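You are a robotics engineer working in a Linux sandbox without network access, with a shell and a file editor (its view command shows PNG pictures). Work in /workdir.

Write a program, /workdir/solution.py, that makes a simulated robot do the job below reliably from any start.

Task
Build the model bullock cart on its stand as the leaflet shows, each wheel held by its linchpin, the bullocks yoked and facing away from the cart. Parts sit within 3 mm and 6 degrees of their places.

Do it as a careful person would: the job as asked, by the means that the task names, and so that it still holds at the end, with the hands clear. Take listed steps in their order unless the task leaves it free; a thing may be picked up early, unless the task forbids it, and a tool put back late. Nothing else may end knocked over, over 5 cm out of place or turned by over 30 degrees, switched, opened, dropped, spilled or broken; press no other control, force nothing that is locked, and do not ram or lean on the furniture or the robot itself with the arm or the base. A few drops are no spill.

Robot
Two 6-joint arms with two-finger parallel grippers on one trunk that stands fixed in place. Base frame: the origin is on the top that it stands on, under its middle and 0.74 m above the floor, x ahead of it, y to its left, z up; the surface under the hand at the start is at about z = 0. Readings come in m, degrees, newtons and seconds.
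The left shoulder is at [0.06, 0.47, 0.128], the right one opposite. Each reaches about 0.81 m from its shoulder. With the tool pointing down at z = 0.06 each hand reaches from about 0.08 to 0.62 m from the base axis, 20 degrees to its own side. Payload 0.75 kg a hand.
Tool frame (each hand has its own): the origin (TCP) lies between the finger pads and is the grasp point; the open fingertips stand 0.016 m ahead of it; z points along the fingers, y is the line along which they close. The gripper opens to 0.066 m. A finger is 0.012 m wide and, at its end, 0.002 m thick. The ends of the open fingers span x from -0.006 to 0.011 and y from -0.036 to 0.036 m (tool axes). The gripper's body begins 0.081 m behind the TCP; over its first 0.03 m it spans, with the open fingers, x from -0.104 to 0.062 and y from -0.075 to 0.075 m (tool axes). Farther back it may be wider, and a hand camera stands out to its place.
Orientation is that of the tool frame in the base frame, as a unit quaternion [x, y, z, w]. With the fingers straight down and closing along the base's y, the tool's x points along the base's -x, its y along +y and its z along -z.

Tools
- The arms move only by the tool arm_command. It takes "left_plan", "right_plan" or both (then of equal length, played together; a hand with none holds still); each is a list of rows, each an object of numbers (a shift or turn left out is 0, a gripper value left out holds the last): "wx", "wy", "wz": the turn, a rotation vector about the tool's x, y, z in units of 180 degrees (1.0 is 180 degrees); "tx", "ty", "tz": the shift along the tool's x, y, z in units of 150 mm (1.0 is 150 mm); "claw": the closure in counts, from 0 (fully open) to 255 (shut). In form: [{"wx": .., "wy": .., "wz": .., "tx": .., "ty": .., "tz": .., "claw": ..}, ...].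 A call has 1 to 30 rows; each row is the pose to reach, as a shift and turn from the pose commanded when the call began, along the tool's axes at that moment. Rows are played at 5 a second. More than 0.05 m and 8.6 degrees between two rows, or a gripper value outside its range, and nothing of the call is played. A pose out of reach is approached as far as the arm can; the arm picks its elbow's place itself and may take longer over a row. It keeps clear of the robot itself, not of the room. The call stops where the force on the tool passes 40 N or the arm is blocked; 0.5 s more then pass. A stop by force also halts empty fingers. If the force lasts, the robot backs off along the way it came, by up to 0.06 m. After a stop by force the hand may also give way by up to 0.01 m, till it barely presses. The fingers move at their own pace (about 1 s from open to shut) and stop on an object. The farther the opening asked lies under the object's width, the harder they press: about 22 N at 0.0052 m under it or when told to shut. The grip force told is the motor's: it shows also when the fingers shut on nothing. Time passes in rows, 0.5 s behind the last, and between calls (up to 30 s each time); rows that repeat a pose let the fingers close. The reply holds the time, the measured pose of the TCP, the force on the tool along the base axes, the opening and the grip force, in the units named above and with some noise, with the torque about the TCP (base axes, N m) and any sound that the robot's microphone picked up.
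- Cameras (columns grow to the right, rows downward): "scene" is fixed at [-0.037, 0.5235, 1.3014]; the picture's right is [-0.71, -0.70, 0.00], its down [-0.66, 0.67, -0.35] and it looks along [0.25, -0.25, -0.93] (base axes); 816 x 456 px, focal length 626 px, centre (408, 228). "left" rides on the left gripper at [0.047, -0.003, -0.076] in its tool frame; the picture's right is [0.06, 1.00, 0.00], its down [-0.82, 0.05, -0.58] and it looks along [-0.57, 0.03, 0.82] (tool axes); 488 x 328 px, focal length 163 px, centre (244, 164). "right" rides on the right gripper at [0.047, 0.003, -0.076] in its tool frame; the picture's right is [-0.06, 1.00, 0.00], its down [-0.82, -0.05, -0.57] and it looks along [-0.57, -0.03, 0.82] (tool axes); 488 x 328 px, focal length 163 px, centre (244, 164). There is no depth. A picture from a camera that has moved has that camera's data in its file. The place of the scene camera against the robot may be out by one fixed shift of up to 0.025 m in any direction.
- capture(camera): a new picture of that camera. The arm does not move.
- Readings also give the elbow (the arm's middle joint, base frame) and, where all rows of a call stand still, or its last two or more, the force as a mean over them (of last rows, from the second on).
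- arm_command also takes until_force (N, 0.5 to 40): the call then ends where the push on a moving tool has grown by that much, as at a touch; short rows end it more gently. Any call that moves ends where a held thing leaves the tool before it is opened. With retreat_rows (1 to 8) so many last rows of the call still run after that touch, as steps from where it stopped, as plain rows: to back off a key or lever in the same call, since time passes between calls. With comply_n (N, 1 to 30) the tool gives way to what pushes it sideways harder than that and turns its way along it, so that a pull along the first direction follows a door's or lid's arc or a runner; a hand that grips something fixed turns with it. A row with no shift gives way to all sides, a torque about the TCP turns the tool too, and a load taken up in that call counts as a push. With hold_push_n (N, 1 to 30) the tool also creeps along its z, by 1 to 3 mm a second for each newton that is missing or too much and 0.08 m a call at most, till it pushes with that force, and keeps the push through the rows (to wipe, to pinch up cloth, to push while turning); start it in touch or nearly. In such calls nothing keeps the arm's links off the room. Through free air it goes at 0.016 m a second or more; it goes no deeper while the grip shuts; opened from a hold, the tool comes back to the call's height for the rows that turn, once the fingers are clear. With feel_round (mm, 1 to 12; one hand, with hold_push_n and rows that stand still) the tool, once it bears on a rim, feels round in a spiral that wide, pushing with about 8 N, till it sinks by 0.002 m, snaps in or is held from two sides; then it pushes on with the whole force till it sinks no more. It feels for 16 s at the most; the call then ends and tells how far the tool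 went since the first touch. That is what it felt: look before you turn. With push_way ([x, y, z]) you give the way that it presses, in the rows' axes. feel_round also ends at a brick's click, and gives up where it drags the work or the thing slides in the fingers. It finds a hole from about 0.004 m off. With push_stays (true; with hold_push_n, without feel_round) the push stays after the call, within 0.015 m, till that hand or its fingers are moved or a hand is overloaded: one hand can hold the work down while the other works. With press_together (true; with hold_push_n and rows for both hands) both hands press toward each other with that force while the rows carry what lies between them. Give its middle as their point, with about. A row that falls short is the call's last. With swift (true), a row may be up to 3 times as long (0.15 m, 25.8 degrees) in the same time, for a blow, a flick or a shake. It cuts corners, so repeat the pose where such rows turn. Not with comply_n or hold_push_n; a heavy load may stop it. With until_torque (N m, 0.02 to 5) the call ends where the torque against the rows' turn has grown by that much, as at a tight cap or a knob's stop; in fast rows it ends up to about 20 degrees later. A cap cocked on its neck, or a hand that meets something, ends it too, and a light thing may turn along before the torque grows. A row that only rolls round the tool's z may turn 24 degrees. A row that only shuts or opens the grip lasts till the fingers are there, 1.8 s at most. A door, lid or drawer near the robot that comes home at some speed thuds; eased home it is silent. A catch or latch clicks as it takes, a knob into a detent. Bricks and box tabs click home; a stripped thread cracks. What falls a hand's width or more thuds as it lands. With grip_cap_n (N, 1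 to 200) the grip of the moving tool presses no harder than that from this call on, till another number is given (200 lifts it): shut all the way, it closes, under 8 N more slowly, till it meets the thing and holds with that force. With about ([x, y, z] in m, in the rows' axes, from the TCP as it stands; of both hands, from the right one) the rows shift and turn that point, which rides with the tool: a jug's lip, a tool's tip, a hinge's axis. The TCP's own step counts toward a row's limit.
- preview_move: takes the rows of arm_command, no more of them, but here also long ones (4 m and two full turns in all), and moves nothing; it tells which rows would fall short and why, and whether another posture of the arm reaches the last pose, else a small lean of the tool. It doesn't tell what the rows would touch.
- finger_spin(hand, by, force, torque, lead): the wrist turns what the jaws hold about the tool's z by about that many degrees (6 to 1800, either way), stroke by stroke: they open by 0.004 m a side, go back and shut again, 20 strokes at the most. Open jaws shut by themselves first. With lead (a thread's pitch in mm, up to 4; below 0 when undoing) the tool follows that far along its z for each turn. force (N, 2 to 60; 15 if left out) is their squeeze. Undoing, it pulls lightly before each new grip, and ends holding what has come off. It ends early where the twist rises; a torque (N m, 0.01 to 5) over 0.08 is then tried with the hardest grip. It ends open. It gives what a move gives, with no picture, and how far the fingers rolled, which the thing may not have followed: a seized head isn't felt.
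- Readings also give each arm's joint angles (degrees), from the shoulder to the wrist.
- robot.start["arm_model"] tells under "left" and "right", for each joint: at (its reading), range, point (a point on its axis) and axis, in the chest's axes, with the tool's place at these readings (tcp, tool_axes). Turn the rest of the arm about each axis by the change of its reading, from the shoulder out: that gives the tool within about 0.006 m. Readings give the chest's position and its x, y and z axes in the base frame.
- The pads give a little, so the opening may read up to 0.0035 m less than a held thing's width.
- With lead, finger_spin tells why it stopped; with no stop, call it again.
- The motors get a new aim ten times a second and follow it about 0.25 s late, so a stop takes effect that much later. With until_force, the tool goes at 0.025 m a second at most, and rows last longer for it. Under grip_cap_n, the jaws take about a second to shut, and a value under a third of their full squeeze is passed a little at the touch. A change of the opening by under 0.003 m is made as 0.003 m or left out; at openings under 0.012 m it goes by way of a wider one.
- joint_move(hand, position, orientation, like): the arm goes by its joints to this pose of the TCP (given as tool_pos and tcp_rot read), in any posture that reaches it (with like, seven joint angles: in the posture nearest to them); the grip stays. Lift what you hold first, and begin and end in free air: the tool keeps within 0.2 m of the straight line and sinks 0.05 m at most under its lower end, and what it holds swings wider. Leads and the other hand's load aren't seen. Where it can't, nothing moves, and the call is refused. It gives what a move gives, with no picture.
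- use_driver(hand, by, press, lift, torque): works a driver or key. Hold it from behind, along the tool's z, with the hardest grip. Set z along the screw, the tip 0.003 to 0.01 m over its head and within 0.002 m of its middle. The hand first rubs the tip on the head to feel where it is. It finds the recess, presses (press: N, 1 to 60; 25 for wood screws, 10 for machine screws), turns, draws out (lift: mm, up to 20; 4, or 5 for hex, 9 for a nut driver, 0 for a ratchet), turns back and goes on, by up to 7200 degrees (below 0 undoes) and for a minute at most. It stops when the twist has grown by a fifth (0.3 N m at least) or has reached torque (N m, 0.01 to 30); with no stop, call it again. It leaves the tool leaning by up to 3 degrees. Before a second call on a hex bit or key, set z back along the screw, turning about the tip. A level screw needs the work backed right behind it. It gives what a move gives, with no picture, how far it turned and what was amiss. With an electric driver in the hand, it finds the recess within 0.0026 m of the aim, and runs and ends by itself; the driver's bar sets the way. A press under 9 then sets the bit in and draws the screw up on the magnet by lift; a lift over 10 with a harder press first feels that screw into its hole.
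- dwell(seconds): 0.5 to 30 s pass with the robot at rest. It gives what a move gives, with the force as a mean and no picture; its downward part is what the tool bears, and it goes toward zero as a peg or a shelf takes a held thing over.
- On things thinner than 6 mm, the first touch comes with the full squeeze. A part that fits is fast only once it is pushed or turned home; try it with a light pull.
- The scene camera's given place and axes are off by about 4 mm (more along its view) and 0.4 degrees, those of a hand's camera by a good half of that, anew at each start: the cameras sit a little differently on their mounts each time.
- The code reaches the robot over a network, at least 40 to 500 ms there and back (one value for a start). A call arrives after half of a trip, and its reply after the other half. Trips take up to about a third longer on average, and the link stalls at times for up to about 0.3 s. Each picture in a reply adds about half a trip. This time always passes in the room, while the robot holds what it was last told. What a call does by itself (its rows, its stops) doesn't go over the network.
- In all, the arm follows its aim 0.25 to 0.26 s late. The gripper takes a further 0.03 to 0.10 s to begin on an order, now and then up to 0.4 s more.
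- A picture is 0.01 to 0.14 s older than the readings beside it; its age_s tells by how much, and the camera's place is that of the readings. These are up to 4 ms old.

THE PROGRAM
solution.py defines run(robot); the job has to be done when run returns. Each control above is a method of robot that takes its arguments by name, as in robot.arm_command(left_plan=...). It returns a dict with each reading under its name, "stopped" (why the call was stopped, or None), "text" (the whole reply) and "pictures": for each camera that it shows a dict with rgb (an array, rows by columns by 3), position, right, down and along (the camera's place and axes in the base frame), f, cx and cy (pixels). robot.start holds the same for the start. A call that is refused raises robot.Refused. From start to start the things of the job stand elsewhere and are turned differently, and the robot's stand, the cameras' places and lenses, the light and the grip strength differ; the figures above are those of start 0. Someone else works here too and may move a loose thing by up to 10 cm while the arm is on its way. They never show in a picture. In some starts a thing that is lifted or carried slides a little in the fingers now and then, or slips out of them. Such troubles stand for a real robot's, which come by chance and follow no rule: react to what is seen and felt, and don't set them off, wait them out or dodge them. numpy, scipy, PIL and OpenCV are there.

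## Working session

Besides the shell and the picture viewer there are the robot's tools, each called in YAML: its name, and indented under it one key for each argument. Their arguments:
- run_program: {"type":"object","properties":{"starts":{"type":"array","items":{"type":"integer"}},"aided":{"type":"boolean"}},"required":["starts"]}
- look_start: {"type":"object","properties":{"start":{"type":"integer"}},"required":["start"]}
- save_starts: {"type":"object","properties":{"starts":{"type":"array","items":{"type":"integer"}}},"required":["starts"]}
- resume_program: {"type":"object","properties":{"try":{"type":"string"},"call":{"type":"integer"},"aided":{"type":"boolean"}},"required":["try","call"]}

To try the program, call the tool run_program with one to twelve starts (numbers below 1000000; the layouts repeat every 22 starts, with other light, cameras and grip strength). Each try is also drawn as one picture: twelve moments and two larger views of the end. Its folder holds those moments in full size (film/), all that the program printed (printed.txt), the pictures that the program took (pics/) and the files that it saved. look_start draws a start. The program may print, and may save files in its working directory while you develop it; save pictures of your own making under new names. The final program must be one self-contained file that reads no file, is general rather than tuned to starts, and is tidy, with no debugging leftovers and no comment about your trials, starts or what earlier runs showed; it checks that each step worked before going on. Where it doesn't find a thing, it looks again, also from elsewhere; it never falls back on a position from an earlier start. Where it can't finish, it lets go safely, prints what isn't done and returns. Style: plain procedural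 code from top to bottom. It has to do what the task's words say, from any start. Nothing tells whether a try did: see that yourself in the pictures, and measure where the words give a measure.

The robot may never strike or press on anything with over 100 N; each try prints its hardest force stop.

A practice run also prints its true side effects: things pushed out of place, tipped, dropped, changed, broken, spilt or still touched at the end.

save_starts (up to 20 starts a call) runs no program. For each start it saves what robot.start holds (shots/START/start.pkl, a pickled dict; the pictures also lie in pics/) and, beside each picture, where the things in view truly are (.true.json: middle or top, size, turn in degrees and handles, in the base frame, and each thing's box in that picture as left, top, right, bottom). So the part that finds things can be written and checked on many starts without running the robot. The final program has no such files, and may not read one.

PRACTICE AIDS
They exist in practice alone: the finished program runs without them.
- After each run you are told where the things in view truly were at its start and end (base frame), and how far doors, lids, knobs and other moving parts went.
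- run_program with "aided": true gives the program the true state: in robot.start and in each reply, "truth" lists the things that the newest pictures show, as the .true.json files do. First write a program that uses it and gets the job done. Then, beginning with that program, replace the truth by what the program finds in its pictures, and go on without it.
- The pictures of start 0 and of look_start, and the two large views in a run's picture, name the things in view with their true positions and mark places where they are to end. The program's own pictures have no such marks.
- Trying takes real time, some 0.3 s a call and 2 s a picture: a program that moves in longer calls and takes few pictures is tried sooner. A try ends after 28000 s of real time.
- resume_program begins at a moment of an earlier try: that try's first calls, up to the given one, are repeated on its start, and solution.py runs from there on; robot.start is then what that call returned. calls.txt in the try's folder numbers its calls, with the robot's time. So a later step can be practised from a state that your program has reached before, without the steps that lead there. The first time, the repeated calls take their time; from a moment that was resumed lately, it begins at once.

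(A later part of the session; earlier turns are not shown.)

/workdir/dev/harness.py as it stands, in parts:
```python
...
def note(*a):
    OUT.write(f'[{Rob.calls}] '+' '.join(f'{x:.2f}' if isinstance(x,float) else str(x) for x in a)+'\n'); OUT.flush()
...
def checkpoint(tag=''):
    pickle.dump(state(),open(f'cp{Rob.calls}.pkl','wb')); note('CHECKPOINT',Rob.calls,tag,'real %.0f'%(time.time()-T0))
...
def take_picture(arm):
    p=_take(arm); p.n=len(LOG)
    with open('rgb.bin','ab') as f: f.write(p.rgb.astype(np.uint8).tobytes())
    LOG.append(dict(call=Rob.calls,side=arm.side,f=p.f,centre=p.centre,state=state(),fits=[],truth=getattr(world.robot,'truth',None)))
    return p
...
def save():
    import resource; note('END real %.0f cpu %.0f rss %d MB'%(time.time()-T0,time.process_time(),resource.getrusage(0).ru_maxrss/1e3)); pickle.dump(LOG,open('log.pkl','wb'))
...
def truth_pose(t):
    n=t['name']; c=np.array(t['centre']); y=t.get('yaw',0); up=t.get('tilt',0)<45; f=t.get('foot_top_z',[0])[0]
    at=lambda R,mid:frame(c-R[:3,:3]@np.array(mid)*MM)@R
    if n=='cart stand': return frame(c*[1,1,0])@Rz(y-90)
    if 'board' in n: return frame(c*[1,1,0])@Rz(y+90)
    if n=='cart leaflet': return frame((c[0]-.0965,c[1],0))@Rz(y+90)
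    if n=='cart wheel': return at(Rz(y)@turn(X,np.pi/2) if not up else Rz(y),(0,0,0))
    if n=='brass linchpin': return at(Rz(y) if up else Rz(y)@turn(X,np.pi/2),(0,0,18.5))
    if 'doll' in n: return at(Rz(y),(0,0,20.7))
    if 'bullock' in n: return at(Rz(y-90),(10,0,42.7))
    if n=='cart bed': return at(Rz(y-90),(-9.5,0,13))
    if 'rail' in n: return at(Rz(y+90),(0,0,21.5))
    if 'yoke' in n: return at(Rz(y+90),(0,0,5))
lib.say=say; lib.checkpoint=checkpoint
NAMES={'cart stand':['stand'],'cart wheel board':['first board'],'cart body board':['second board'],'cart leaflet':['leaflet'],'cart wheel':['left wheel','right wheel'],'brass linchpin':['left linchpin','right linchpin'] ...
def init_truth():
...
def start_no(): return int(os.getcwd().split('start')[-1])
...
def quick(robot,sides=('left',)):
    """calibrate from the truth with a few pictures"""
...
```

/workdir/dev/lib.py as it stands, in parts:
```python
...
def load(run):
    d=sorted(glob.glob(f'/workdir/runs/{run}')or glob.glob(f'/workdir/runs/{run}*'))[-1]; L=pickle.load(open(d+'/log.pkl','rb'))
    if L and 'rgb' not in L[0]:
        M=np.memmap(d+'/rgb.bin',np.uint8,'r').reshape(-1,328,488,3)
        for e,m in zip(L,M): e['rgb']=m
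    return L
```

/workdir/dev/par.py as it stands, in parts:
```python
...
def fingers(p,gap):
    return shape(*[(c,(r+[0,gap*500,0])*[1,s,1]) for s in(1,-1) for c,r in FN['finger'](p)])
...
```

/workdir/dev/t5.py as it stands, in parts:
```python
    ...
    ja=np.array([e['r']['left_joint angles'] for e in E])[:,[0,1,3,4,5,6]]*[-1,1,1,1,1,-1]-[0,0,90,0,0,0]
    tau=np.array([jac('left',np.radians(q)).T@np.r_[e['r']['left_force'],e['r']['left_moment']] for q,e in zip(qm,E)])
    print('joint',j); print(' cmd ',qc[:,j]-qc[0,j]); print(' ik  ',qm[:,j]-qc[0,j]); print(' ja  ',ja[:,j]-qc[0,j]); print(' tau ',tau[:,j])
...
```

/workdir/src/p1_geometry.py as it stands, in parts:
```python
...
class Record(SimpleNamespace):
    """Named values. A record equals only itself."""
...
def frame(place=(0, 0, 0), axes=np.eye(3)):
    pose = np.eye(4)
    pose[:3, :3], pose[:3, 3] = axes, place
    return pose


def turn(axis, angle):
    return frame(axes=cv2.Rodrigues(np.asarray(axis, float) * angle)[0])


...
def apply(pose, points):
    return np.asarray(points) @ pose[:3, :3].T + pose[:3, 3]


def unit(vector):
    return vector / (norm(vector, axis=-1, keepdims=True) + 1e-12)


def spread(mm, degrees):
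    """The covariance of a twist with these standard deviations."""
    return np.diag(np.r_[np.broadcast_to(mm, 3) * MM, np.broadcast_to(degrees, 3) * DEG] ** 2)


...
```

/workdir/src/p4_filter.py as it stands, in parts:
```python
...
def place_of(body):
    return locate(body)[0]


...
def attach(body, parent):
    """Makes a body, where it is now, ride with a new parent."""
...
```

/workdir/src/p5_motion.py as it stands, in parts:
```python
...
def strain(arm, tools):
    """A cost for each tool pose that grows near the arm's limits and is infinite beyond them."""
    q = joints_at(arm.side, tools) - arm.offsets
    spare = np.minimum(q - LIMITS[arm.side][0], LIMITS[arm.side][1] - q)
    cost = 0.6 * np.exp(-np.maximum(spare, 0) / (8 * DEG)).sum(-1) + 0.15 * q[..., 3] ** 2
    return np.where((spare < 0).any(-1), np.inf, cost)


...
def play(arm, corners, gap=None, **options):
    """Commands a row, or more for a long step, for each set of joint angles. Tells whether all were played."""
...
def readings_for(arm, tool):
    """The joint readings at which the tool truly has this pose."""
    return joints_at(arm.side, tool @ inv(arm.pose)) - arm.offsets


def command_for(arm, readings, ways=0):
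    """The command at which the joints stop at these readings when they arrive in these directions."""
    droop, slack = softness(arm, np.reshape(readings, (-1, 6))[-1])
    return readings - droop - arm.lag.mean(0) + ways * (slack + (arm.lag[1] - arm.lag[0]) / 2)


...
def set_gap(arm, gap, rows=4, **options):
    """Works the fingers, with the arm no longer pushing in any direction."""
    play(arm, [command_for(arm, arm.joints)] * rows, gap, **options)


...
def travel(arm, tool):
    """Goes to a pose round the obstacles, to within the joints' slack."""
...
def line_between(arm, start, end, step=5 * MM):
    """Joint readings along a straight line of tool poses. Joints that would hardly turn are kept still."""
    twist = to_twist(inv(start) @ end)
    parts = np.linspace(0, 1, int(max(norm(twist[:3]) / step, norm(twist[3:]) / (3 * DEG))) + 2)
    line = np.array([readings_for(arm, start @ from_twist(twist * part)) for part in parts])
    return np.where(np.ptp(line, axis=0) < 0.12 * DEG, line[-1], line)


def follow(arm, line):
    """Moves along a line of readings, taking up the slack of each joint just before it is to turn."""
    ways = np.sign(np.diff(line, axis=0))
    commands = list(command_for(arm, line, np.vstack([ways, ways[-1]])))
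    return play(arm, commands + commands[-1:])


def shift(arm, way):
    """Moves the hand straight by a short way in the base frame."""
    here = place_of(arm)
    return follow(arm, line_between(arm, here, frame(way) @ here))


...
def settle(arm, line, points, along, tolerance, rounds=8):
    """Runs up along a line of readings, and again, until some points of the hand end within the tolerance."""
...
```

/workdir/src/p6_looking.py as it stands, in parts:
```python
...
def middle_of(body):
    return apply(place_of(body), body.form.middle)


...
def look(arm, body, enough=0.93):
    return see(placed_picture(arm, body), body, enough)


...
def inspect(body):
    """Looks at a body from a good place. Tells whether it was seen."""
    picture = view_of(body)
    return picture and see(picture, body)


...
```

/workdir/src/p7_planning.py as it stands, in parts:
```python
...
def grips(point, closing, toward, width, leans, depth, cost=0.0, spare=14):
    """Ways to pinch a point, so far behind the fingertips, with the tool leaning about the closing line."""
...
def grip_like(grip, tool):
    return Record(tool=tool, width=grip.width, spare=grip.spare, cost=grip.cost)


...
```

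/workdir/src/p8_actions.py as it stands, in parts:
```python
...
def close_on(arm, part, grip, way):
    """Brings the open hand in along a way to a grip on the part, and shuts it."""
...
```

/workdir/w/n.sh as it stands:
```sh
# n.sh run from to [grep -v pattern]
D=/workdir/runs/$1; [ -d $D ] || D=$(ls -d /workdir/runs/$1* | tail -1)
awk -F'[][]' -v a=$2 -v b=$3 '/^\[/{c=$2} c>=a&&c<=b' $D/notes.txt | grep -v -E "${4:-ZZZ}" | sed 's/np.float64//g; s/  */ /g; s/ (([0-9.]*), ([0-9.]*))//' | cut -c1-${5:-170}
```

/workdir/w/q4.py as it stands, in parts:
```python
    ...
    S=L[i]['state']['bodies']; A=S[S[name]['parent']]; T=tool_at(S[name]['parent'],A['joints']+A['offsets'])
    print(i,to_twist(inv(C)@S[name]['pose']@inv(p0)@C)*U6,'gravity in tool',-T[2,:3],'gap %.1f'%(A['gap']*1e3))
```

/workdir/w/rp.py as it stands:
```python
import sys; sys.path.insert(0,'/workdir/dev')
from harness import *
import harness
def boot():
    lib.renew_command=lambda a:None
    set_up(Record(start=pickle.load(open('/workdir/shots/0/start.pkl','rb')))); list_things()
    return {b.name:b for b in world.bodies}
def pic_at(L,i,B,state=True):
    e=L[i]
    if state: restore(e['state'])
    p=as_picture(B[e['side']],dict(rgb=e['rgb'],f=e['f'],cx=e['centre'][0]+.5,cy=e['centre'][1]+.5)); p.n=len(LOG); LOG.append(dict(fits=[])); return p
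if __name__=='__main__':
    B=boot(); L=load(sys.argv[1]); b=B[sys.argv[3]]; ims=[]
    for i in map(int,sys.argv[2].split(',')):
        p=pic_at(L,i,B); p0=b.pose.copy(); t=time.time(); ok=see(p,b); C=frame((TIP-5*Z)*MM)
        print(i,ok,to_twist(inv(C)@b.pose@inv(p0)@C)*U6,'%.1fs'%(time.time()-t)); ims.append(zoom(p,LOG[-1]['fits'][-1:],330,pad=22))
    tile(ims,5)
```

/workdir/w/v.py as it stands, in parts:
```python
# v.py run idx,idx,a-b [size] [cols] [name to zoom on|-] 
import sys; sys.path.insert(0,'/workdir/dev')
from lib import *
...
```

```bash
cd /workdir; export OMP_NUM_THREADS=1; python3 - <<'E'
import sys; sys.path.insert(0,'/workdir/w')
from rp import *
L=load('027_start1'); last=None
for i,e in enumerate(L):
    for t in e['truth'] or []:
        if 'linchpin' in t['name'] and t['centre'][1]>.42 and (t['centre'],t['tilt'])!=last: print(i,e['call'],t['centre'],t['tilt'],t['yaw']); last=(t['centre'],t['tilt'])
E
ls runs/027_start1 | grep -v '^cp'; python3 -c "import mujoco" 
```

```text
0 4 [0.215, 0.528, 0.023] 1 -164.0
26 62 [0.215, 0.528, 0.022] 1 -164.0
116 308 [0.215, 0.53, 0.057] 8 -164.0
117 315 [0.403, 0.494, 0.02] 2 160.0
123 331 [0.399, 0.496, 0.039] 2 160.0
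124 337 [0.394, 0.493, 0.02] 1 161.0
138 380 [0.389, 0.493, 0.038] 1 162.0
139 385 [0.391, 0.494, 0.02] 2 162.0
calls.txt
film
film.png
log.pkl
notes.txt
pics
printed.txt
rgb.bin
solution.py
```

View /workdir/runs/027_start1/film.png

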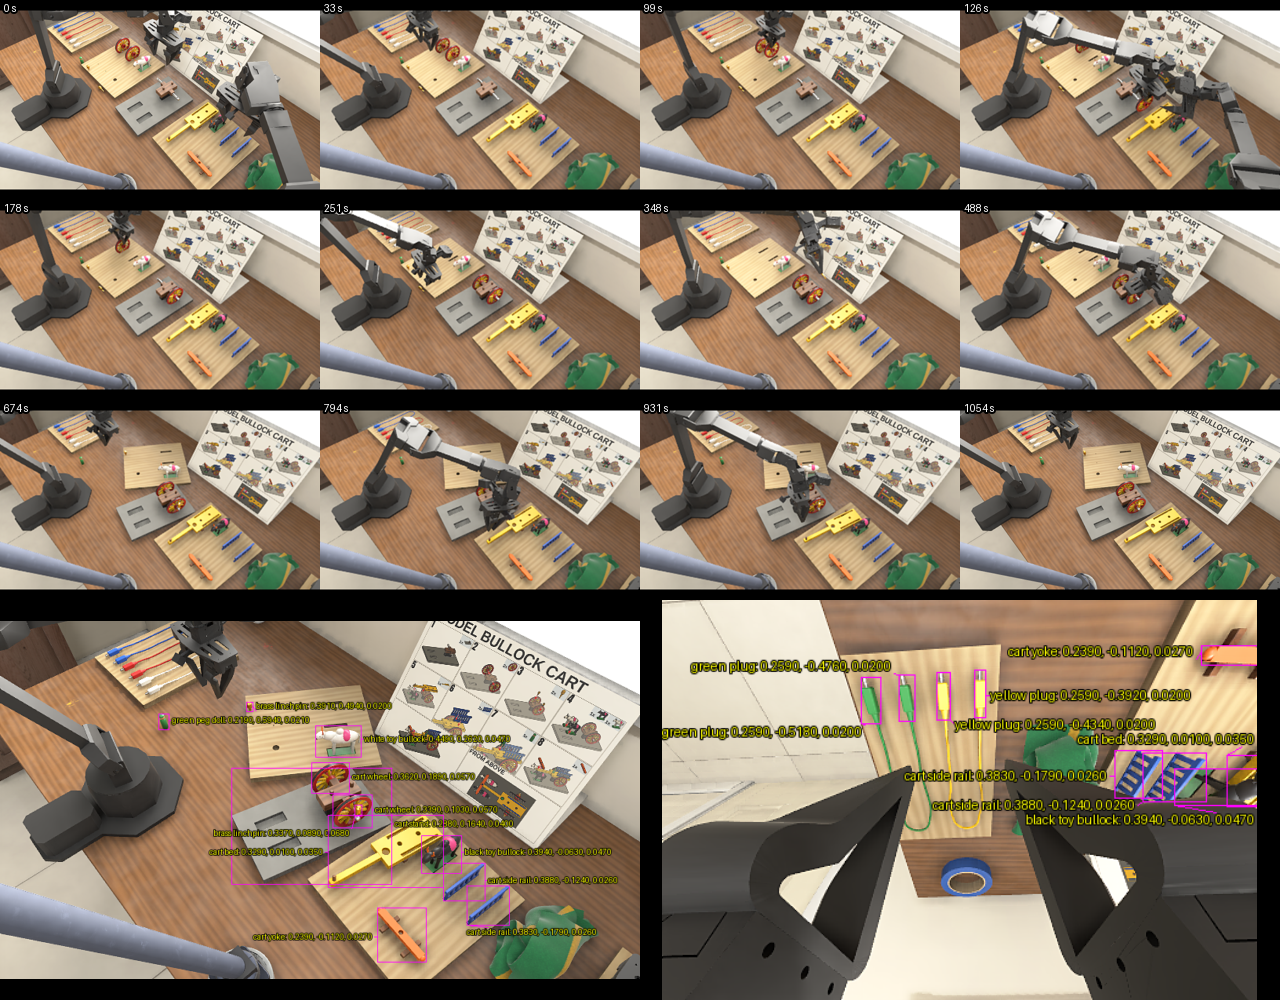

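```bash
cd /workdir
cat > dev/stuck.py <<'E'
from harness import *
S=Record()
def sunk():
    T=[t for t in world.robot.truth if 'linchpin' in t['name']]
    return min(T,key=lambda t:norm(np.array(t['centre'])-S.at),default=None)
def rep(tag):
    a=world.arms[0]; take_picture(a); r=world.robot.last; t=sunk(); b=[t for t in world.robot.truth if 'wheel board' in t['name']]
    f=lambda t:f"{np.round(np.array(t['centre'])*1e3).astype(int)} t{t['tilt']} y{t['yaw']:.0f}"
    if t and norm(np.array(t['centre'])-S.at)<.045: S.at=np.array(t['centre'])
    else: t=None
    note(tag,'tip',apply(place_of(a),FINGERTIPS)[0].round(4)*1e3,'gap %.1f'%(a.gap/MM),'F',r['left_force'],'pin',f(t) if t else None,'board',f(b[0]) if b else None)
    return t
def begin(robot):
    B=quick(robot)
    pins=[p for p in world.parts if p.form is PIN and p.known and place_of(p)[2,2]>.9]
    S.pin=max(pins,key=lambda p:middle_of(p)[1]); S.at=middle_of(S.pin); inspect(S.pin); checkpoint('begun'); return S.pin
def refresh():
    """put the pin and the board where they truly are, then look"""
    a=world.arms[0]; pin=S.pin
    if a.held: a.held=None
    rep('refresh'); t=sunk(); put(pin,frame(np.array(t['centre'])-.0185*Z),spread(1.5,.5))
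    for t in world.robot.truth:
        if 'wheel board' in t['name']: put(world.landmarks[1],truth_pose(t),spread((1.5,1.5,.3),(.05,.05,.7)))
        if t['name'] in('cart wheel','white toy bullock'):
            b=min(world.parts,key=lambda b:norm(middle_of(b)-t['centre']))
            if b.known: put(b,truth_pose(t),spread(1.5,1.5))
    inspect(pin)
def hover(point,closing,toward,lean,depth,width=11.5,spare=10):
    a=world.arms[0]; pin=S.pin; base=frame(place_of(pin)[:3,3])
    G=grips(point,closing,toward,width,[lean],depth,0,spare)
    g=min(G,key=lambda g:strain(a,base@g.tool)); return grip_like(g,inv(place_of(pin))@base@g.tool)
def go(tools,**kw):
    a=world.arms[0]; path=[command_for(a,readings_for(a,t)) for t in tools]; return play(a,path+path[-1:],**kw)
def about(c,axis,deg): return frame(c)@turn(axis,deg*DEG)@frame(-c)
def leave():
    a=world.arms[0]; set_gap(a,.03); a.held=None; attach(S.pin,None); shift(a,Z*.04)
E
cat > solution.py <<'E'
import sys; sys.path.insert(0,'/workdir/dev')
from stuck import *
def tilt(closing,axis,angles):
    a=world.arms[0]; pin=S.pin
    close_on(a,pin,hover((0,0,26),closing,-Z,0,6),Z*28*MM); here=place_of(a); c=apply(place_of(pin),(0,0,.0127)); last=0
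    for d in angles:
        go([about(c,axis,x)@here for x in np.linspace(last,d,5)[1:]]); last=d; rep(f'tilt {d}')
    leave(); refresh()
def twist():
    a=world.arms[0]; pin=S.pin
    close_on(a,pin,hover((0,0,26),Y,-Z,0,6),Z*28*MM); here=frame(Z*.014)@place_of(a); c=middle_of(pin)
    go([here]); rep('lifted')
    for k in range(4):
        go([about(c,Z,d)@here for d in np.r_[0:45:7.5,45:-45:-7.5,-45:1:7.5]]); rep('twist')
    leave(); refresh()
def main(robot):
    begin(robot)
    steps={21:[lambda:tilt(X,Y,(10,20,30,40,0)),lambda:tilt(Y,X,(10,20,30,40,0))],14:[twist,lambda:tilt(Y,X,(-20,-40,0)),lambda:tilt(X,Y,(20,40,0))]}[start_no()%22]
    for s in steps:
        try: s()
        except Setback as e: note('SETBACK',e); refresh()
def run(robot):
  try: main(robot)
  finally: save()
E
```

```text
(no output)
```

run_program:
  starts: [21,14]
  aided: true

```text
start 21: the program ran to its end; ended at 88 s after 57 calls; force stops 0; side effects: none; picture: runs/029_start21/film.png
truly, at the start (base frame, m): cart stand middle [0.306, 0.183, 0.04], turned -90.0 degrees; cart wheel middle [0.405, 0.525, 0.044], turned 0.0 degrees; brass linchpin middle [0.221, 0.52, 0.02], turned 51.0 degrees; cart side rail middle [0.377, -0.121, 0.026], turned -92.0 degrees; cart wheel middle [0.405, 0.45, 0.044], turned 0.0 degrees; brass linchpin middle [0.193, 0.476, 0.006], turned -12.0 degrees; cart side rail middle [0.374, -0.176, 0.026], turned -92.0 degrees; white toy bullock middle [0.394, 0.37, 0.047], turned -90.0 degrees; black toy bullock middle [0.378, -0.062, 0.047], turned -92.0 degrees; cart bed middle [0.316, 0.006, 0.035], turned -92.0 degrees; cart yoke middle [0.227, -0.12, 0.027], turned -92.0 degrees; green peg doll middle [0.251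, 0.627, 0.021], turned -111.0 degrees; cart body board middle [0.309, -0.074, 0.011], turned -92.0 degrees; green cloth middle [0.388, -0.278, 0.024], its own corners [[0.388, -0.267, 0.001], [0.304, -0.326, 0.002], [0.439, -0.246, 0.033], [0.515, -0.295, 0.001]], 17% lying open; cart leaflet middle [0.605, 0.209, 0.133], turned -90.0 degrees; yellow plug middle [0.259, -0.392, 0.02], turned -90.0 degrees
truly, at the end (base frame, m): cart stand middle [0.306, 0.183, 0.04], turned -90.0 degrees; cart wheel middle [0.406, 0.518, 0.044], turned 3.0 degrees; brass linchpin middle [0.224, 0.502, 0.02], turned 56.0 degrees; cart side rail middle [0.377, -0.121, 0.026], turned -92.0 degrees; cart wheel middle [0.411, 0.443, 0.044], turned 4.0 degrees; brass linchpin middle [0.193, 0.476, 0.006], turned -12.0 degrees; cart side rail middle [0.374, -0.176, 0.026], turned -92.0 degrees; white toy bullock middle [0.405, 0.362, 0.047], turned -86.0 degrees; black toy bullock middle [0.378, -0.062, 0.047], turned -92.0 degrees; cart bed middle [0.316, 0.006, 0.035], turned -92.0 degrees; cart yoke middle [0.227, -0.12, 0.027], turned -92.0 degrees; green peg doll middle [0.251, 0.627, 0.021], turned -111.0 degrees; cart wheel board middle [0.351, 0.44, 0.007], turned -87.0 degrees; yellow plug middle [0.259, -0.434, 0.02], turned -90.0 degrees; yellow plug middle [0.259, -0.392, 0.02], turned -90.0 degrees; green plug middle [0.259, -0.476, 0.02], turned -90.0 degrees

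start 14: the program ran to its end; ended at 120 s after 74 calls; force stops 1, the hardest at 40 N; side effects: none; picture: runs/029_start14/film.png
truly, at the start (base frame, m): cart stand middle [0.327, 0.197, 0.04], turned -91.0 degrees; cart wheel middle [0.393, 0.521, 0.044], turned 1.0 degrees; brass linchpin middle [0.236, 0.608, 0.006], turned -137.0 degrees; cart side rail middle [0.403, -0.085, 0.026], turned -88.0 degrees; cart wheel middle [0.394, 0.446, 0.044], turned 1.0 degrees; brass linchpin middle [0.217, 0.465, 0.02], turned 97.0 degrees; cart side rail middle [0.406, -0.14, 0.026], turned -88.0 degrees; white toy bullock middle [0.384, 0.366, 0.047], turned -89.0 degrees; black toy bullock middle [0.401, -0.025, 0.047], turned -88.0 degrees; cart bed middle [0.333, 0.037, 0.035], turned -88.0 degrees; cart yoke middle [0.254, -0.096, 0.027], turned -88.0 degrees; green peg doll middle [0.254, 0.395, 0.025], turned -89.0 degrees; cart body board middle [0.332, -0.043, 0.011], turned -88.0 degrees; green cloth middle [0.388, -0.278, 0.024], its own corners [[0.388, -0.267, 0.001], [0.304, -0.326, 0.002], [0.439, -0.246, 0.033], [0.515, -0.295, 0.001]], 17% lying open; cart leaflet middle [0.61, 0.19, 0.133], turned -90.0 degrees; cart wheel board middle [0.334, 0.445, 0.007], turned -89.0 degrees
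truly, at the end (base frame, m): cart stand middle [0.327, 0.197, 0.04], turned -91.0 degrees; cart wheel middle [0.368, 0.517, 0.044], turned 180.0 degrees; brass linchpin middle [0.236, 0.608, 0.006], turned -137.0 degrees; cart side rail middle [0.403, -0.085, 0.026], turned -88.0 degrees; cart wheel middle [0.367, 0.443, 0.044], turned 0.0 degrees; brass linchpin middle [0.187, 0.464, 0.02], turned 84.0 degrees; cart side rail middle [0.406, -0.14, 0.026], turned -88.0 degrees; white toy bullock middle [0.356, 0.363, 0.047], turned -90.0 degrees; black toy bullock middle [0.401, -0.025, 0.047], turned -88.0 degrees; cart bed middle [0.333, 0.037, 0.035], turned -88.0 degrees; cart yoke middle [0.254, -0.096, 0.027], turned -88.0 degrees; green peg doll middle [0.227, 0.393, 0.025], turned -90.0 degrees; cart wheel board middle [0.307, 0.442, 0.007], turned -90.0 degrees; yellow plug middle [0.259, -0.434, 0.02], turned -90.0 degrees; yellow plug middle [0.259, -0.392, 0.02], turned -90.0 degrees; green plug middle [0.259, -0.476, 0.02], turned -90.0 degrees
```

```bash
cd /workdir; for s in 21 14; do sh w/n.sh 029_start$s 0 999 'settle|views| pic' 200; done
```

```text
[18] CHECKPOINT 18 begun real 12
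[26] at grip [ 0.61 0.39 -0.02 0.07 -0.06 1.01]
[27] gap 10.90 11.50
[29] tilt 10 tip [225.7 515.8 19.3] gap 11.1 F [-5.9, 1.1, 0.0] pin [221 516 20] t5 y52 board [345 448 7] t0 y-89
[30] !! arm_command stopped in row 5 (left hand): the held thing left the tool; the commanded pose is now the measured one t: 47.0 left joints allow a turn about the tool's z of: [250.0, -90.0] stoppe
[32] tilt 20 tip [227.6 515.2 19.6] gap 0.0 F [1.9, -0.5, 0.7] pin [221 503 20] t13 y55 board [348 440 7] t0 y-86
[34] tilt 30 tip [228.2 515.6 19.6] gap 0.0 F [-7.1, -0.6, 0.8] pin [220 502 20] t19 y56 board [348 440 7] t0 y-86
[36] tilt 40 tip [230. 515.2 19. ] gap 0.0 F [-6.3, -1.5, 1.9] pin [220 503 20] t21 y56 board [348 440 7] t0 y-86
[38] tilt 0 tip [227.5 516.5 21.4] gap 0.0 F [7.5, 1.1, -0.5] pin [220 503 20] t22 y58 board [348 440 7] t0 y-86
[41] refresh tip [227.9 517.7 60.9] gap 30.0 F [1.5, 1.4, -6.4] pin [221 503 20] t22 y56 board [348 440 7] t0 y-86
[51] at grip [-0.19 0.57 0.02 0.1 -0.18 -2.29]
[52] gap 0.00 11.50
[54] SETBACK the fingers missed the right linchpin
[55] refresh tip [218.7 498.7 51.1] gap 21.0 F [1.2, -0.6, -6.0] pin [224 502 20] t24 y57 board [351 440 7] t0 y-87
[57] END real 42 cpu 8 rss 393 MB
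[18] CHECKPOINT 18 begun real 12
[27] at grip [ 0.37 0.11 -0.07 -0.02 -0.15 -0.16]
[28] gap 11.80 11.50
[30] lifted tip [211.5 465.2 32. ] gap 11.8 F [0.1, -1.2, -10.0] pin [214 466 27] t2 y98 board [330 446 11] t2 y-89
[32] twist tip [213.1 463.8 33.9] gap 11.2 F [-2.2, -4.7, -6.9] pin [211 465 20] t1 y97 board [327 444 7] t0 y-89
[33] !! arm_command stopped in row 9 (left hand): the held thing left the tool; the commanded pose is now the measured one t: 55.0 left joints allow a turn about the tool's z of: [210.0, -130.0] stopp
[35] twist tip [214.8 464.5 34.5] gap 0.0 F [2.0, -0.5, -2.5] pin [206 455 20] t1 y99 board [323 438 7] t0 y-87
[37] twist tip [214.6 464.1 34.3] gap 0.0 F [-3.6, -1.1, -2.1] pin [206 455 20] t1 y87 board [323 438 7] t0 y-87
[39] twist tip [215.5 464.5 34.8] gap 0.0 F [3.0, -1.5, -0.8] pin [205 454 20] t3 y87 board [323 438 7] t0 y-87
[42] refresh tip [215.8 465. 75.5] gap 30.1 F [1.2, -0.1, -6.3] pin [205 455 20] t3 y87 board [323 438 7] t0 y-87
[52] at grip [ 0.44 0.16 -0.56 -0.07 -0.03 -0.27]
[53] gap 11.50 11.50
[55] tilt -20 tip [200.5 457.1 18.7] gap 13.3 F [-3.6, -1.7, 1.5] pin [198 461 20] t2 y85 board [316 440 7] t0 y-90
[56] !! arm_command stopped in row 5 (left hand): the force on the tool passed its limit at 40 N (the readings are from after the stop); the commanded pose is now the measured one t: 95.6 left hand ou
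[58] tilt -40 tip [202.5 458.8 20.5] gap 0.0 F [-0.5, -1.5, 1.6] pin [190 464 20] t1 y84 board [307 442 7] t0 y-90
[60] tilt 0 tip [202. 454.6 20.2] gap 0.0 F [3.0, 1.5, 0.4] pin [189 464 20] t3 y84 board [307 442 7] t0 y-90
[63] refresh tip [201.9 454.7 61.2] gap 30.1 F [1.0, -0.5, -6.5] pin [189 464 20] t2 y84 board [307 442 7] t0 y-90
[69] !! arm_command None t: 113.2 left hand out of reach, approached as far as the arm can: row 5 (row 5: the arm would meet the robot's body; short by 0.006 m and 1.0 degrees) left joints allow a tur
[71] SETBACK the left arm was stopped near its goal
[72] refresh tip [188.6 463.6 90.2] gap 21.1 F [1.1, 0.7, -5.6] pin [187 464 20] t3 y84 board [307 442 7] t0 y-90
[74] END real 59 cpu 9 rss 410 MB
```

```bash
cd /workdir; cat > solution.py <<'E'
import sys; sys.path.insert(0,'/workdir/dev')
from stuck import *
def sweep(step=4,gap=7,h=10):
    a=world.arms[0]; pin=S.pin; bx=place_of(world.landmarks[1])[:3,0]; bx=bx*np.sign(bx[0]); by=np.cross(Z,bx)
    foot=np.r_[middle_of(pin)[:2],.014]
    def tool(s,up=0): return frame(foot+bx*s*MM+Z*(h+up)*MM,np.c_[-bx,by,-Z])@frame(-np.array([-1.4,0,15.7])*MM)
    set_gap(a,gap*MM); travel(a,tool(-14,30)); look(a,pin); foot=np.r_[middle_of(pin)[:2],.014]
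    settle(a,line_between(a,tool(-14,25),tool(-14)),FINGERTIPS,1,.7*MM,4); rep('before')
    for s in range(-4,26,step):
        follow(a,line_between(a,place_of(a),tool(s),2*MM)); rep(f'sweep {s}')
    shift(a,Z*.04); refresh()
def main(robot):
    begin(robot)
    try: sweep()
    except Setback as e: note('SETBACK',e); refresh()
def run(robot):
  try: main(robot)
  finally: save()
E
```

```text
(no output)
```

run_program:
  starts: [21,8]
  aided: true

```text
start 21: the program ran to its end; ended at 70 s after 46 calls; force stops 0; side effects: none; picture: runs/030_start21/film.png
truly, at the start (base frame, m): cart stand middle [0.306, 0.183, 0.04], turned -90.0 degrees; cart wheel middle [0.405, 0.525, 0.044], turned 0.0 degrees; brass linchpin middle [0.221, 0.52, 0.02], turned 51.0 degrees; cart side rail middle [0.377, -0.121, 0.026], turned -92.0 degrees; cart wheel middle [0.405, 0.45, 0.044], turned 0.0 degrees; brass linchpin middle [0.193, 0.476, 0.006], turned -12.0 degrees; cart side rail middle [0.374, -0.176, 0.026], turned -92.0 degrees; white toy bullock middle [0.394, 0.37, 0.047], turned -90.0 degrees; black toy bullock middle [0.378, -0.062, 0.047], turned -92.0 degrees; cart bed middle [0.316, 0.006, 0.035], turned -92.0 degrees; cart yoke middle [0.227, -0.12, 0.027], turned -92.0 degrees; green peg doll middle [0.251, 0.627, 0.021], turned -111.0 degrees; cart body board middle [0.309, -0.074, 0.011], turned -92.0 degrees; green cloth middle [0.388, -0.278, 0.024], its own corners [[0.388, -0.267, 0.001], [0.304, -0.326, 0.002], [0.439, -0.246, 0.033], [0.515, -0.295, 0.001]], 17% lying open; cart leaflet middle [0.605, 0.209, 0.133], turned -90.0 degrees; yellow plug middle [0.259, -0.392, 0.02], turned -90.0 degrees
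truly, at the end (base frame, m): cart stand middle [0.306, 0.183, 0.04], turned -90.0 degrees; cart wheel middle [0.434, 0.518, 0.044], turned -3.0 degrees; brass linchpin middle [0.25, 0.528, 0.02], turned 49.0 degrees; cart side rail middle [0.377, -0.121, 0.026], turned -92.0 degrees; cart wheel middle [0.428, 0.444, 0.044], turned -3.0 degrees; brass linchpin middle [0.193, 0.476, 0.006], turned -12.0 degrees; cart side rail middle [0.374, -0.176, 0.026], turned -92.0 degrees; white toy bullock middle [0.41, 0.365, 0.047], turned -94.0 degrees; black toy bullock middle [0.378, -0.062, 0.047], turned -92.0 degrees; cart bed middle [0.316, 0.006, 0.035], turned -92.0 degrees; cart yoke middle [0.227, -0.12, 0.027], turned -92.0 degrees; green peg doll middle [0.251, 0.627, 0.021], turned -111.0 degrees; white plug middle [0.259, 0.704, 0.02], turned -90.0 degrees; cart wheel board middle [0.368, 0.448, 0.007], turned -94.0 degrees; yellow plug middle [0.259, -0.434, 0.02], turned -90.0 degrees; yellow plug middle [0.259, -0.392, 0.02], turned -90.0 degrees

start 8: the program ran to its end; ended at 73 s after 45 calls; force stops 0; side effects: none; picture: runs/030_start8/film.png
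truly, at the start (base frame, m): cart stand middle [0.313, 0.203, 0.04], turned -95.0 degrees; cart wheel middle [0.397, 0.523, 0.044], turned 1.0 degrees; brass linchpin middle [0.31, 0.524, 0.02], turned -15.0 degrees; cart side rail middle [0.4, -0.089, 0.026], turned -84.0 degrees; cart wheel middle [0.399, 0.448, 0.044], turned 1.0 degrees; brass linchpin middle [0.258, 0.465, 0.023], turned -89.0 degrees; cart side rail middle [0.406, -0.144, 0.026], turned -84.0 degrees; white toy bullock middle [0.39, 0.368, 0.047], turned -89.0 degrees; black toy bullock middle [0.393, -0.03, 0.047], turned -84.0 degrees; cart bed middle [0.322, 0.028, 0.035], turned -84.0 degrees; cart yoke middle [0.252, -0.11, 0.027], turned -84.0 degrees; green peg doll middle [0.382, 0.611, 0.021], turned -102.0 degrees; cart body board middle [0.326, -0.052, 0.011], turned -84.0 degrees; green cloth middle [0.388, -0.278, 0.024], its own corners [[0.388, -0.267, 0.001], [0.304, -0.326, 0.002], [0.439, -0.246, 0.033], [0.515, -0.295, 0.001]], 17% lying open; cart leaflet middle [0.603, 0.141, 0.133], turned -90.0 degrees; cart wheel board middle [0.339, 0.447, 0.007], turned -89.0 degrees
truly, at the end (base frame, m): cart stand middle [0.313, 0.203, 0.04], turned -95.0 degrees; cart wheel middle [0.429, 0.512, 0.044], turned -6.0 degrees; brass linchpin middle [0.341, 0.525, 0.02], turned -12.0 degrees; cart side rail middle [0.4, -0.089, 0.026], turned -84.0 degrees; cart wheel middle [0.422, 0.438, 0.044], turned -5.0 degrees; cart side rail middle [0.406, -0.144, 0.026], turned -84.0 degrees; white toy bullock middle [0.403, 0.361, 0.047], turned -96.0 degrees; black toy bullock middle [0.393, -0.03, 0.047], turned -84.0 degrees; cart bed middle [0.322, 0.028, 0.035], turned -84.0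 degrees; cart yoke middle [0.252, -0.11, 0.027], turned -84.0 degrees; cart wheel board middle [0.362, 0.444, 0.007], turned -96.0 degrees; white lead middle [0.381, 0.725, 0.016]; yellow plug middle [0.259, -0.434, 0.02], turned -90.0 degrees; white plug middle [0.259, 0.704, 0.02], turned -90.0 degrees; yellow plug middle [0.259, -0.392, 0.02], turned -90.0 degrees; green plug middle [0.259, -0.476, 0.02], turned -90.0 degrees
```

```bash
cd /workdir; for s in 21 8; do sh w/n.sh 030_start$s 0 999 'settle|views| pic' 200; done
```

```text
[18] CHECKPOINT 18 begun real 12
[26] before tip [206.2 518. 22.6] gap 7.3 F [0.3, -0.8, 5.5] pin [221 520 20] t0 y51 board [345 450 7] t0 y-90
[28] sweep -4 tip [216. 518.3 22.6] gap 7.3 F [-5.7, -1.3, 1.2] pin [224 522 20] t2 y50 board [347 450 7] t0 y-91
[30] sweep 0 tip [220. 518.3 23.9] gap 7.6 F [-6.2, -1.3, -1.2] pin [229 523 20] t1 y50 board [351 450 7] t0 y-91
[32] sweep 4 tip [223.9 518. 24.1] gap 7.6 F [-6.5, -0.5, 0.7] pin [234 527 20] t2 y48 board [355 451 7] t0 y-93
[34] sweep 8 tip [228.5 518. 23.9] gap 7.8 F [-7.5, -0.2, 0.7] pin [238 528 20] t4 y48 board [357 451 7] t0 y-93
[36] sweep 12 tip [231.5 518.2 22.8] gap 7.8 F [-6.3, -0.9, 1.6] pin [241 527 20] t7 y48 board [360 450 7] t0 y-93
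[38] sweep 16 tip [236.4 518.2 24.1] gap 7.6 F [-6.7, -1.2, -0.6] pin [244 527 20] t12 y48 board [363 449 7] t0 y-94
[40] sweep 20 tip [240. 518.4 24.5] gap 7.6 F [-6.6, -0.4, 0.5] pin [246 527 20] t18 y49 board [365 449 7] t0 y-94
[42] sweep 24 tip [243.9 518.4 23.6] gap 7.6 F [-6.3, -0.6, -1.1] pin [250 527 20] t24 y50 board [368 448 7] t0 y-94
[44] refresh tip [244. 517.8 62.6] gap 7.6 F [1.9, -0.3, -7.0] pin [250 528 20] t27 y50 board [368 448 7] t0 y-94
[46] END real 33 cpu 6 rss 318 MB
[18] CHECKPOINT 18 begun real 13
[25] before tip [303.6 521.3 24. ] gap 6.8 F [1.3, 0.6, 6.5] pin [310 524 20] t2 y-15 board [339 447 7] t0 y-89
[27] sweep -4 tip [310.3 521.3 22.1] gap 6.8 F [-7.1, -0.5, 1.7] pin [312 523 20] t1 y-5 board [341 445 7] t0 y-89
[29] sweep 0 tip [315.4 521.4 22.7] gap 7.0 F [-8.5, -0.2, 0.5] pin [317 523 20] t0 y-6 board [344 445 7] t0 y-90
[31] sweep 4 tip [320. 521.4 22.1] gap 6.8 F [-6.5, -1.2, 0.7] pin [322 523 20] t1 y-7 board [347 445 7] t0 y-91
[33] sweep 8 tip [323.6 521.9 22.1] gap 6.8 F [-7.0, -1.0, 0.1] pin [325 524 20] t1 y-8 board [350 445 7] t0 y-92
[35] sweep 12 tip [328. 521.4 22.5] gap 7.0 F [-7.2, -1.5, 0.5] pin [330 524 20] t1 y-9 board [353 444 7] t0 y-93
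[37] sweep 16 tip [331.9 522.1 22.5] gap 6.8 F [-6.9, -0.9, 1.5] pin [334 524 20] t1 y-10 board [356 444 7] t0 y-94
[39] sweep 20 tip [335.3 522.1 21.6] gap 6.8 F [-5.9, -1.0, 0.4] pin [337 524 20] t1 y-11 board [358 444 7] t0 y-95
[41] sweep 24 tip [340.1 522.5 22.7] gap 6.8 F [-11.2, -1.5, 2.2] pin [342 525 20] t1 y-12 board [362 444 7] t0 y-96
[43] refresh tip [339.2 521.8 61.8] gap 6.8 F [0.5, 0.4, -7.6] pin [342 525 20] t1 y-12 board [362 444 7] t0 y-96
[45] END real 35 cpu 6 rss 325 MB
```

```bash
cd /workdir; cat > solution.py <<'E'
import sys; sys.path.insert(0,'/workdir/dev')
from stuck import *
def scissor(sign=1,press=2.5):
    a=world.arms[0]; pin=S.pin; bx=place_of(world.landmarks[1])[:3,0]; bx=bx*np.sign(bx[0])*sign; by=np.cross(Z,bx)
    def tool(x,z,s,up=0):
        foot=frame(np.r_[middle_of(pin)[:2],.014],np.c_[bx,by,Z])
        c=np.array([36-x,0,-z]); u=unit(c); ahead=np.cross(Y,u)
        return foot@frame(np.array([(36+x)/2,0,z/2+up])*MM,np.c_[np.cross(s*u,ahead),s*u,ahead])@frame(-TIP*MM),norm(c)*MM
    s=min(SIDES,key=lambda s:strain(a,tool(-12,18,s)[0]))
    set_gap(a,tool(-12,18,s)[1]); travel(a,tool(-12,18,s,28)[0]); look(a,pin)
    settle(a,line_between(a,tool(-12,18,s,25)[0],tool(-12,18,s,3)[0]),FINGERTIPS,1,.7*MM,4); look(a,pin)
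    follow(a,line_between(a,place_of(a),tool(-12,18,s,-press)[0],2*MM)); rep('before')
    for x,z in ((-8,18),(-4,18),(0,18.5),(4,18.5),(8,18),(12,16),(15,14),(18,12),(21,10)):
        t,g=tool(x,z,s,-press); c=command_for(a,readings_for(a,t))
        play(a,[c]*3,g); rep(f'close {x} {g/MM:.1f}')
    set_gap(a,.04); shift(a,Z*.04); refresh()
def main(robot):
    begin(robot)
    try: scissor(-1 if start_no()==8 else 1)
    except Setback as e: note('SETBACK',e); refresh()
def run(robot):
  try: main(robot)
  finally: save()
E
```

```text
(no output)
```

run_program:
  starts: [21,14]
  aided: true

```text
start 21: the program ran to its end; ended at 77 s after 55 calls; force stops 6, the hardest at 40 N; side effects: none; picture: runs/031_start21/film.png
truly, at the start (base frame, m): cart stand middle [0.306, 0.183, 0.04], turned -90.0 degrees; cart wheel middle [0.405, 0.525, 0.044], turned 0.0 degrees; brass linchpin middle [0.221, 0.52, 0.02], turned 51.0 degrees; cart side rail middle [0.377, -0.121, 0.026], turned -92.0 degrees; cart wheel middle [0.405, 0.45, 0.044], turned 0.0 degrees; brass linchpin middle [0.193, 0.476, 0.006], turned -12.0 degrees; cart side rail middle [0.374, -0.176, 0.026], turned -92.0 degrees; white toy bullock middle [0.394, 0.37, 0.047], turned -90.0 degrees; black toy bullock middle [0.378, -0.062, 0.047], turned -92.0 degrees; cart bed middle [0.316, 0.006, 0.035], turned -92.0 degrees; cart yoke middle [0.227, -0.12, 0.027], turned -92.0 degrees; green peg doll middle [0.251, 0.627, 0.021], turned -111.0 degrees; cart body board middle [0.309, -0.074, 0.011], turned -92.0 degrees; green cloth middle [0.388, -0.278, 0.024], its own corners [[0.388, -0.267, 0.001], [0.304, -0.326, 0.002], [0.439, -0.246, 0.033], [0.515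, -0.295, 0.001]], 17% lying open; cart leaflet middle [0.605, 0.209, 0.133], turned -90.0 degrees; yellow plug middle [0.259, -0.392, 0.02], turned -90.0 degrees
truly, at the end (base frame, m): cart stand middle [0.306, 0.183, 0.04], turned -90.0 degrees; cart wheel middle [0.425, 0.521, 0.044], turned -3.0 degrees; brass linchpin middle [0.235, 0.528, 0.02], turned 52.0 degrees; cart side rail middle [0.377, -0.121, 0.026], turned -92.0 degrees; cart wheel middle [0.42, 0.446, 0.044], turned -3.0 degrees; brass linchpin middle [0.193, 0.476, 0.006], turned -12.0 degrees; cart side rail middle [0.374, -0.176, 0.026], turned -92.0 degrees; white toy bullock middle [0.404, 0.367, 0.047], turned -94.0 degrees; black toy bullock middle [0.378, -0.062, 0.047], turned -92.0 degrees; cart bed middle [0.316, 0.006, 0.035], turned -92.0 degrees; cart yoke middle [0.227, -0.12, 0.027], turned -92.0 degrees; cart wheel board middle [0.36, 0.449, 0.007], turned -94.0 degrees; yellow plug middle [0.259, -0.434, 0.02], turned -90.0 degrees; yellow plug middle [0.259, -0.392, 0.02], turned -90.0 degrees; green plug middle [0.259, -0.476, 0.02], turned -90.0 degrees; green plug middle [0.259, -0.518, 0.02], turned -90.0 degrees

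start 14: the program ran to its end; ended at 68 s after 55 calls; force stops 7, the hardest at 40 N; side effects: none; picture: runs/031_start14/film.png
truly, at the start (base frame, m): cart stand middle [0.327, 0.197, 0.04], turned -91.0 degrees; cart wheel middle [0.393, 0.521, 0.044], turned 1.0 degrees; brass linchpin middle [0.236, 0.608, 0.006], turned -137.0 degrees; cart side rail middle [0.403, -0.085, 0.026], turned -88.0 degrees; cart wheel middle [0.394, 0.446, 0.044], turned 1.0 degrees; brass linchpin middle [0.217, 0.465, 0.02], turned 97.0 degrees; cart side rail middle [0.406, -0.14, 0.026], turned -88.0 degrees; white toy bullock middle [0.384, 0.366, 0.047], turned -89.0 degrees; black toy bullock middle [0.401, -0.025, 0.047], turned -88.0 degrees; cart bed middle [0.333, 0.037, 0.035], turned -88.0 degrees; cart yoke middle [0.254, -0.096, 0.027], turned -88.0 degrees; green peg doll middle [0.254, 0.395, 0.025], turned -89.0 degrees; cart body board middle [0.332, -0.043, 0.011], turned -88.0 degrees; green cloth middle [0.388, -0.278, 0.024], its own corners [[0.388, -0.267, 0.001], [0.304, -0.326, 0.002], [0.439, -0.246, 0.033], [0.515, -0.295, 0.001]], 17% lying open; cart leaflet middle [0.61, 0.19, 0.133], turned -90.0 degrees; cart wheel board middle [0.334, 0.445, 0.007], turned -89.0 degrees
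truly, at the end (base frame, m): cart stand middle [0.327, 0.197, 0.04], turned -91.0 degrees; cart wheel middle [0.411, 0.52, 0.044], turned 0.0 degrees; brass linchpin middle [0.236, 0.608, 0.006], turned -137.0 degrees; cart side rail middle [0.403, -0.085, 0.026], turned -88.0 degrees; cart wheel middle [0.411, 0.445, 0.044], turned 0.0 degrees; brass linchpin middle [0.231, 0.468, 0.02], turned 112.0 degrees; cart side rail middle [0.406, -0.14, 0.026], turned -88.0 degrees; white toy bullock middle [0.399, 0.366, 0.047], turned -90.0 degrees; black toy bullock middle [0.401, -0.025, 0.047], turned -88.0 degrees; cart bed middle [0.333, 0.037, 0.035], turned -88.0 degrees; cart yoke middle [0.254, -0.096, 0.027], turned -88.0 degrees; green peg doll middle [0.27, 0.396, 0.025], turned -91.0 degrees; cart wheel board middle [0.351, 0.446, 0.007], turned -90.0 degrees; yellow plug middle [0.259, -0.434, 0.02], turned -90.0 degrees; yellow plug middle [0.259, -0.392, 0.02], turned -90.0 degrees; green plug middle [0.259, -0.476, 0.02], turned -90.0 degrees
```

```bash
cd /workdir; for s in 21 14; do sh w/n.sh 031_start$s 0 999 'settle|views| pic' 200; done
```

```text
[18] CHECKPOINT 18 begun real 13
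[27] before tip [238.5 517.4 23.9] gap 48.9 F [-3.7, -2.6, 26.3] pin [221 520 20] t1 y51 board [345 450 7] t0 y-90
[29] close -8 47.5 tip [238.4 517.1 24.6] gap 48.9 F [-11.5, -1.2, 20.3] pin [221 520 20] t1 y51 board [345 450 7] t0 y-90
[31] close -4 43.9 tip [241.7 517. 24.8] gap 43.5 F [-5.5, -0.8, 14.4] pin [222 521 20] t8 y51 board [345 450 7] t0 y-90
[33] close 0 40.5 tip [241.7 517. 25.7] gap 39.9 F [-5.9, -0.3, 0.3] pin [224 522 20] t7 y51 board [347 450 7] t0 y-91
[35] close 4 37.0 tip [243.3 517.5 25.9] gap 37.0 F [-7.2, -0.4, 1.4] pin [226 524 20] t10 y50 board [349 451 7] t0 y-91
[36] !! arm_command stopped in row 3 (left hand): the force on the tool passed its limit at 40 N (the readings are from after the stop); the commanded pose is now the measured one t: 55.9 left joints 
[38] close 8 33.3 tip [243.5 517. 25.4] gap 33.2 F [-0.1, 0.0, 0.4] pin [229 526 20] t13 y49 board [351 451 7] t0 y-92
[39] !! arm_command stopped in row 3 (left hand): the force on the tool passed its limit at 40 N (the readings are from after the stop); the commanded pose is now the measured one t: 58.5 left joints 
[41] close 12 28.8 tip [243.8 518.3 24.9] gap 29.0 F [1.0, -1.0, 0.2] pin [230 527 20] t20 y50 board [353 452 7] t0 y-93
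[42] !! arm_command stopped in row 3 (left hand): the force on the tool passed its limit at 40 N (the readings are from after the stop); the commanded pose is now the measured one t: 61.0 left joints 
[44] close 15 25.2 tip [242.3 521.5 24.3] gap 25.0 F [-6.5, -0.4, 0.4] pin [231 527 20] t22 y50 board [355 451 7] t0 y-93
[45] !! arm_command stopped in row 3 (left hand): the force on the tool passed its limit at 40 N (the readings are from after the stop); the commanded pose is now the measured one t: 64.2 left joints 
[46] !! joint_move stopped (left hand): the force on the tool passed its limit at 40 N (the readings are from after the stop); the commanded pose is now the measured one t: 66.0 stops so far: 5, the h
[47] close 18 21.6 tip [243.6 520.7 23.1] gap 22.1 F [0.3, -0.4, 0.5] pin [234 528 20] t25 y50 board [358 450 7] t0 y-93
[48] !! arm_command stopped in row 3 (left hand): the force on the tool passed its limit at 40 N (the readings are from after the stop); the commanded pose is now the measured one t: 67.8 left joints 
[50] close 21 18.0 tip [243.3 522. 22.4] gap 18.1 F [-7.5, 0.5, 1.5] pin [235 527 20] t29 y51 board [360 449 7] t0 y-94
[53] refresh tip [238.5 521.9 66.7] gap 40.1 F [0.2, 0.5, -7.0] pin [235 527 20] t28 y50 board [360 449 7] t0 y-94
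[55] END real 42 cpu 7 rss 339 MB
[18] CHECKPOINT 18 begun real 12
[26] before tip [228.5 464.2 23.7] gap 49.6 F [0.0, 0.6, 18.0] pin [217 465 20] t1 y97 board [334 445 7] t0 y-89
[28] close -8 47.5 tip [230.5 464.6 23.4] gap 45.9 F [-4.4, -0.1, 9.9] pin [218 465 20] t1 y97 board [334 445 7] t0 y-89
[30] close -4 43.9 tip [230.7 465.2 23.5] gap 42.8 F [-4.7, 3.7, 9.3] pin [218 465 19] t9 y119 board [334 445 7] t0 y-89
[32] close 0 40.5 tip [231.5 465.4 24.3] gap 40.0 F [-5.6, -0.2, 0.9] pin [219 466 20] t11 y119 board [336 445 7] t0 y-89
[33] !! arm_command stopped in row 3 (left hand): the force on the tool passed its limit at 40 N (the readings are from after the stop); the commanded pose is now the measured one t: 46.5 left joints 
[35] close 4 37.0 tip [231.6 466. 24.4] gap 36.9 F [1.0, -0.3, 0.0] pin [220 466 20] t17 y118 board [337 445 7] t0 y-89
[36] !! arm_command stopped in row 3 (left hand): the force on the tool passed its limit at 40 N (the readings are from after the stop); the commanded pose is now the measured one t: 49.1 left joints 
[37] !! joint_move stopped (left hand): the force on the tool passed its limit at 40 N (the readings are from after the stop); the commanded pose is now the measured one t: 49.9 stops so far: 3, the h
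[38] close 8 33.3 tip [232.6 464.9 25. ] gap 33.8 F [-1.2, -0.8, 0.3] pin [221 467 20] t22 y117 board [339 446 7] t0 y-90
[39] !! arm_command stopped in row 3 (left hand): the force on the tool passed its limit at 40 N (the readings are from after the stop); the commanded pose is now the measured one t: 51.7 left joints 
[41] close 12 28.8 tip [232.7 465.3 24.1] gap 28.8 F [1.9, 0.4, -0.6] pin [223 468 20] t31 y116 board [340 446 7] t0 y-90
[42] !! arm_command stopped in row 3 (left hand): the force on the tool passed its limit at 40 N (the readings are from after the stop); the commanded pose is now the measured one t: 54.0 left joints 
[44] close 15 25.2 tip [234.2 467. 23.1] gap 25.1 F [-2.7, -0.2, 0.1] pin [225 467 20] t40 y113 board [342 446 7] t0 y-90
[45] !! arm_command stopped in row 3 (left hand): the force on the tool passed its limit at 40 N (the readings are from after the stop); the commanded pose is now the measured one t: 56.2 left joints 
[47] close 18 21.6 tip [234.7 466.5 22.2] gap 22.0 F [-2.8, 0.2, 1.1] pin [226 467 20] t49 y110 board [344 446 7] t0 y-90
[48] !! arm_command stopped in row 3 (left hand): the force on the tool passed its limit at 40 N (the readings are from after the stop); the commanded pose is now the measured one t: 58.6 left joints 
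[50] close 21 18.0 tip [235.8 467.8 21.3] gap 20.1 F [1.6, 1.5, 2.3] pin [231 468 20] t43 y112 board [351 446 7] t0 y-90
[53] refresh tip [230.7 467.8 66.2] gap 40.0 F [0.7, 0.5, -6.4] pin [230 469 20] t43 y111 board [351 446 7] t0 y-90
[55] END real 39 cpu 7 rss 325 MB
```

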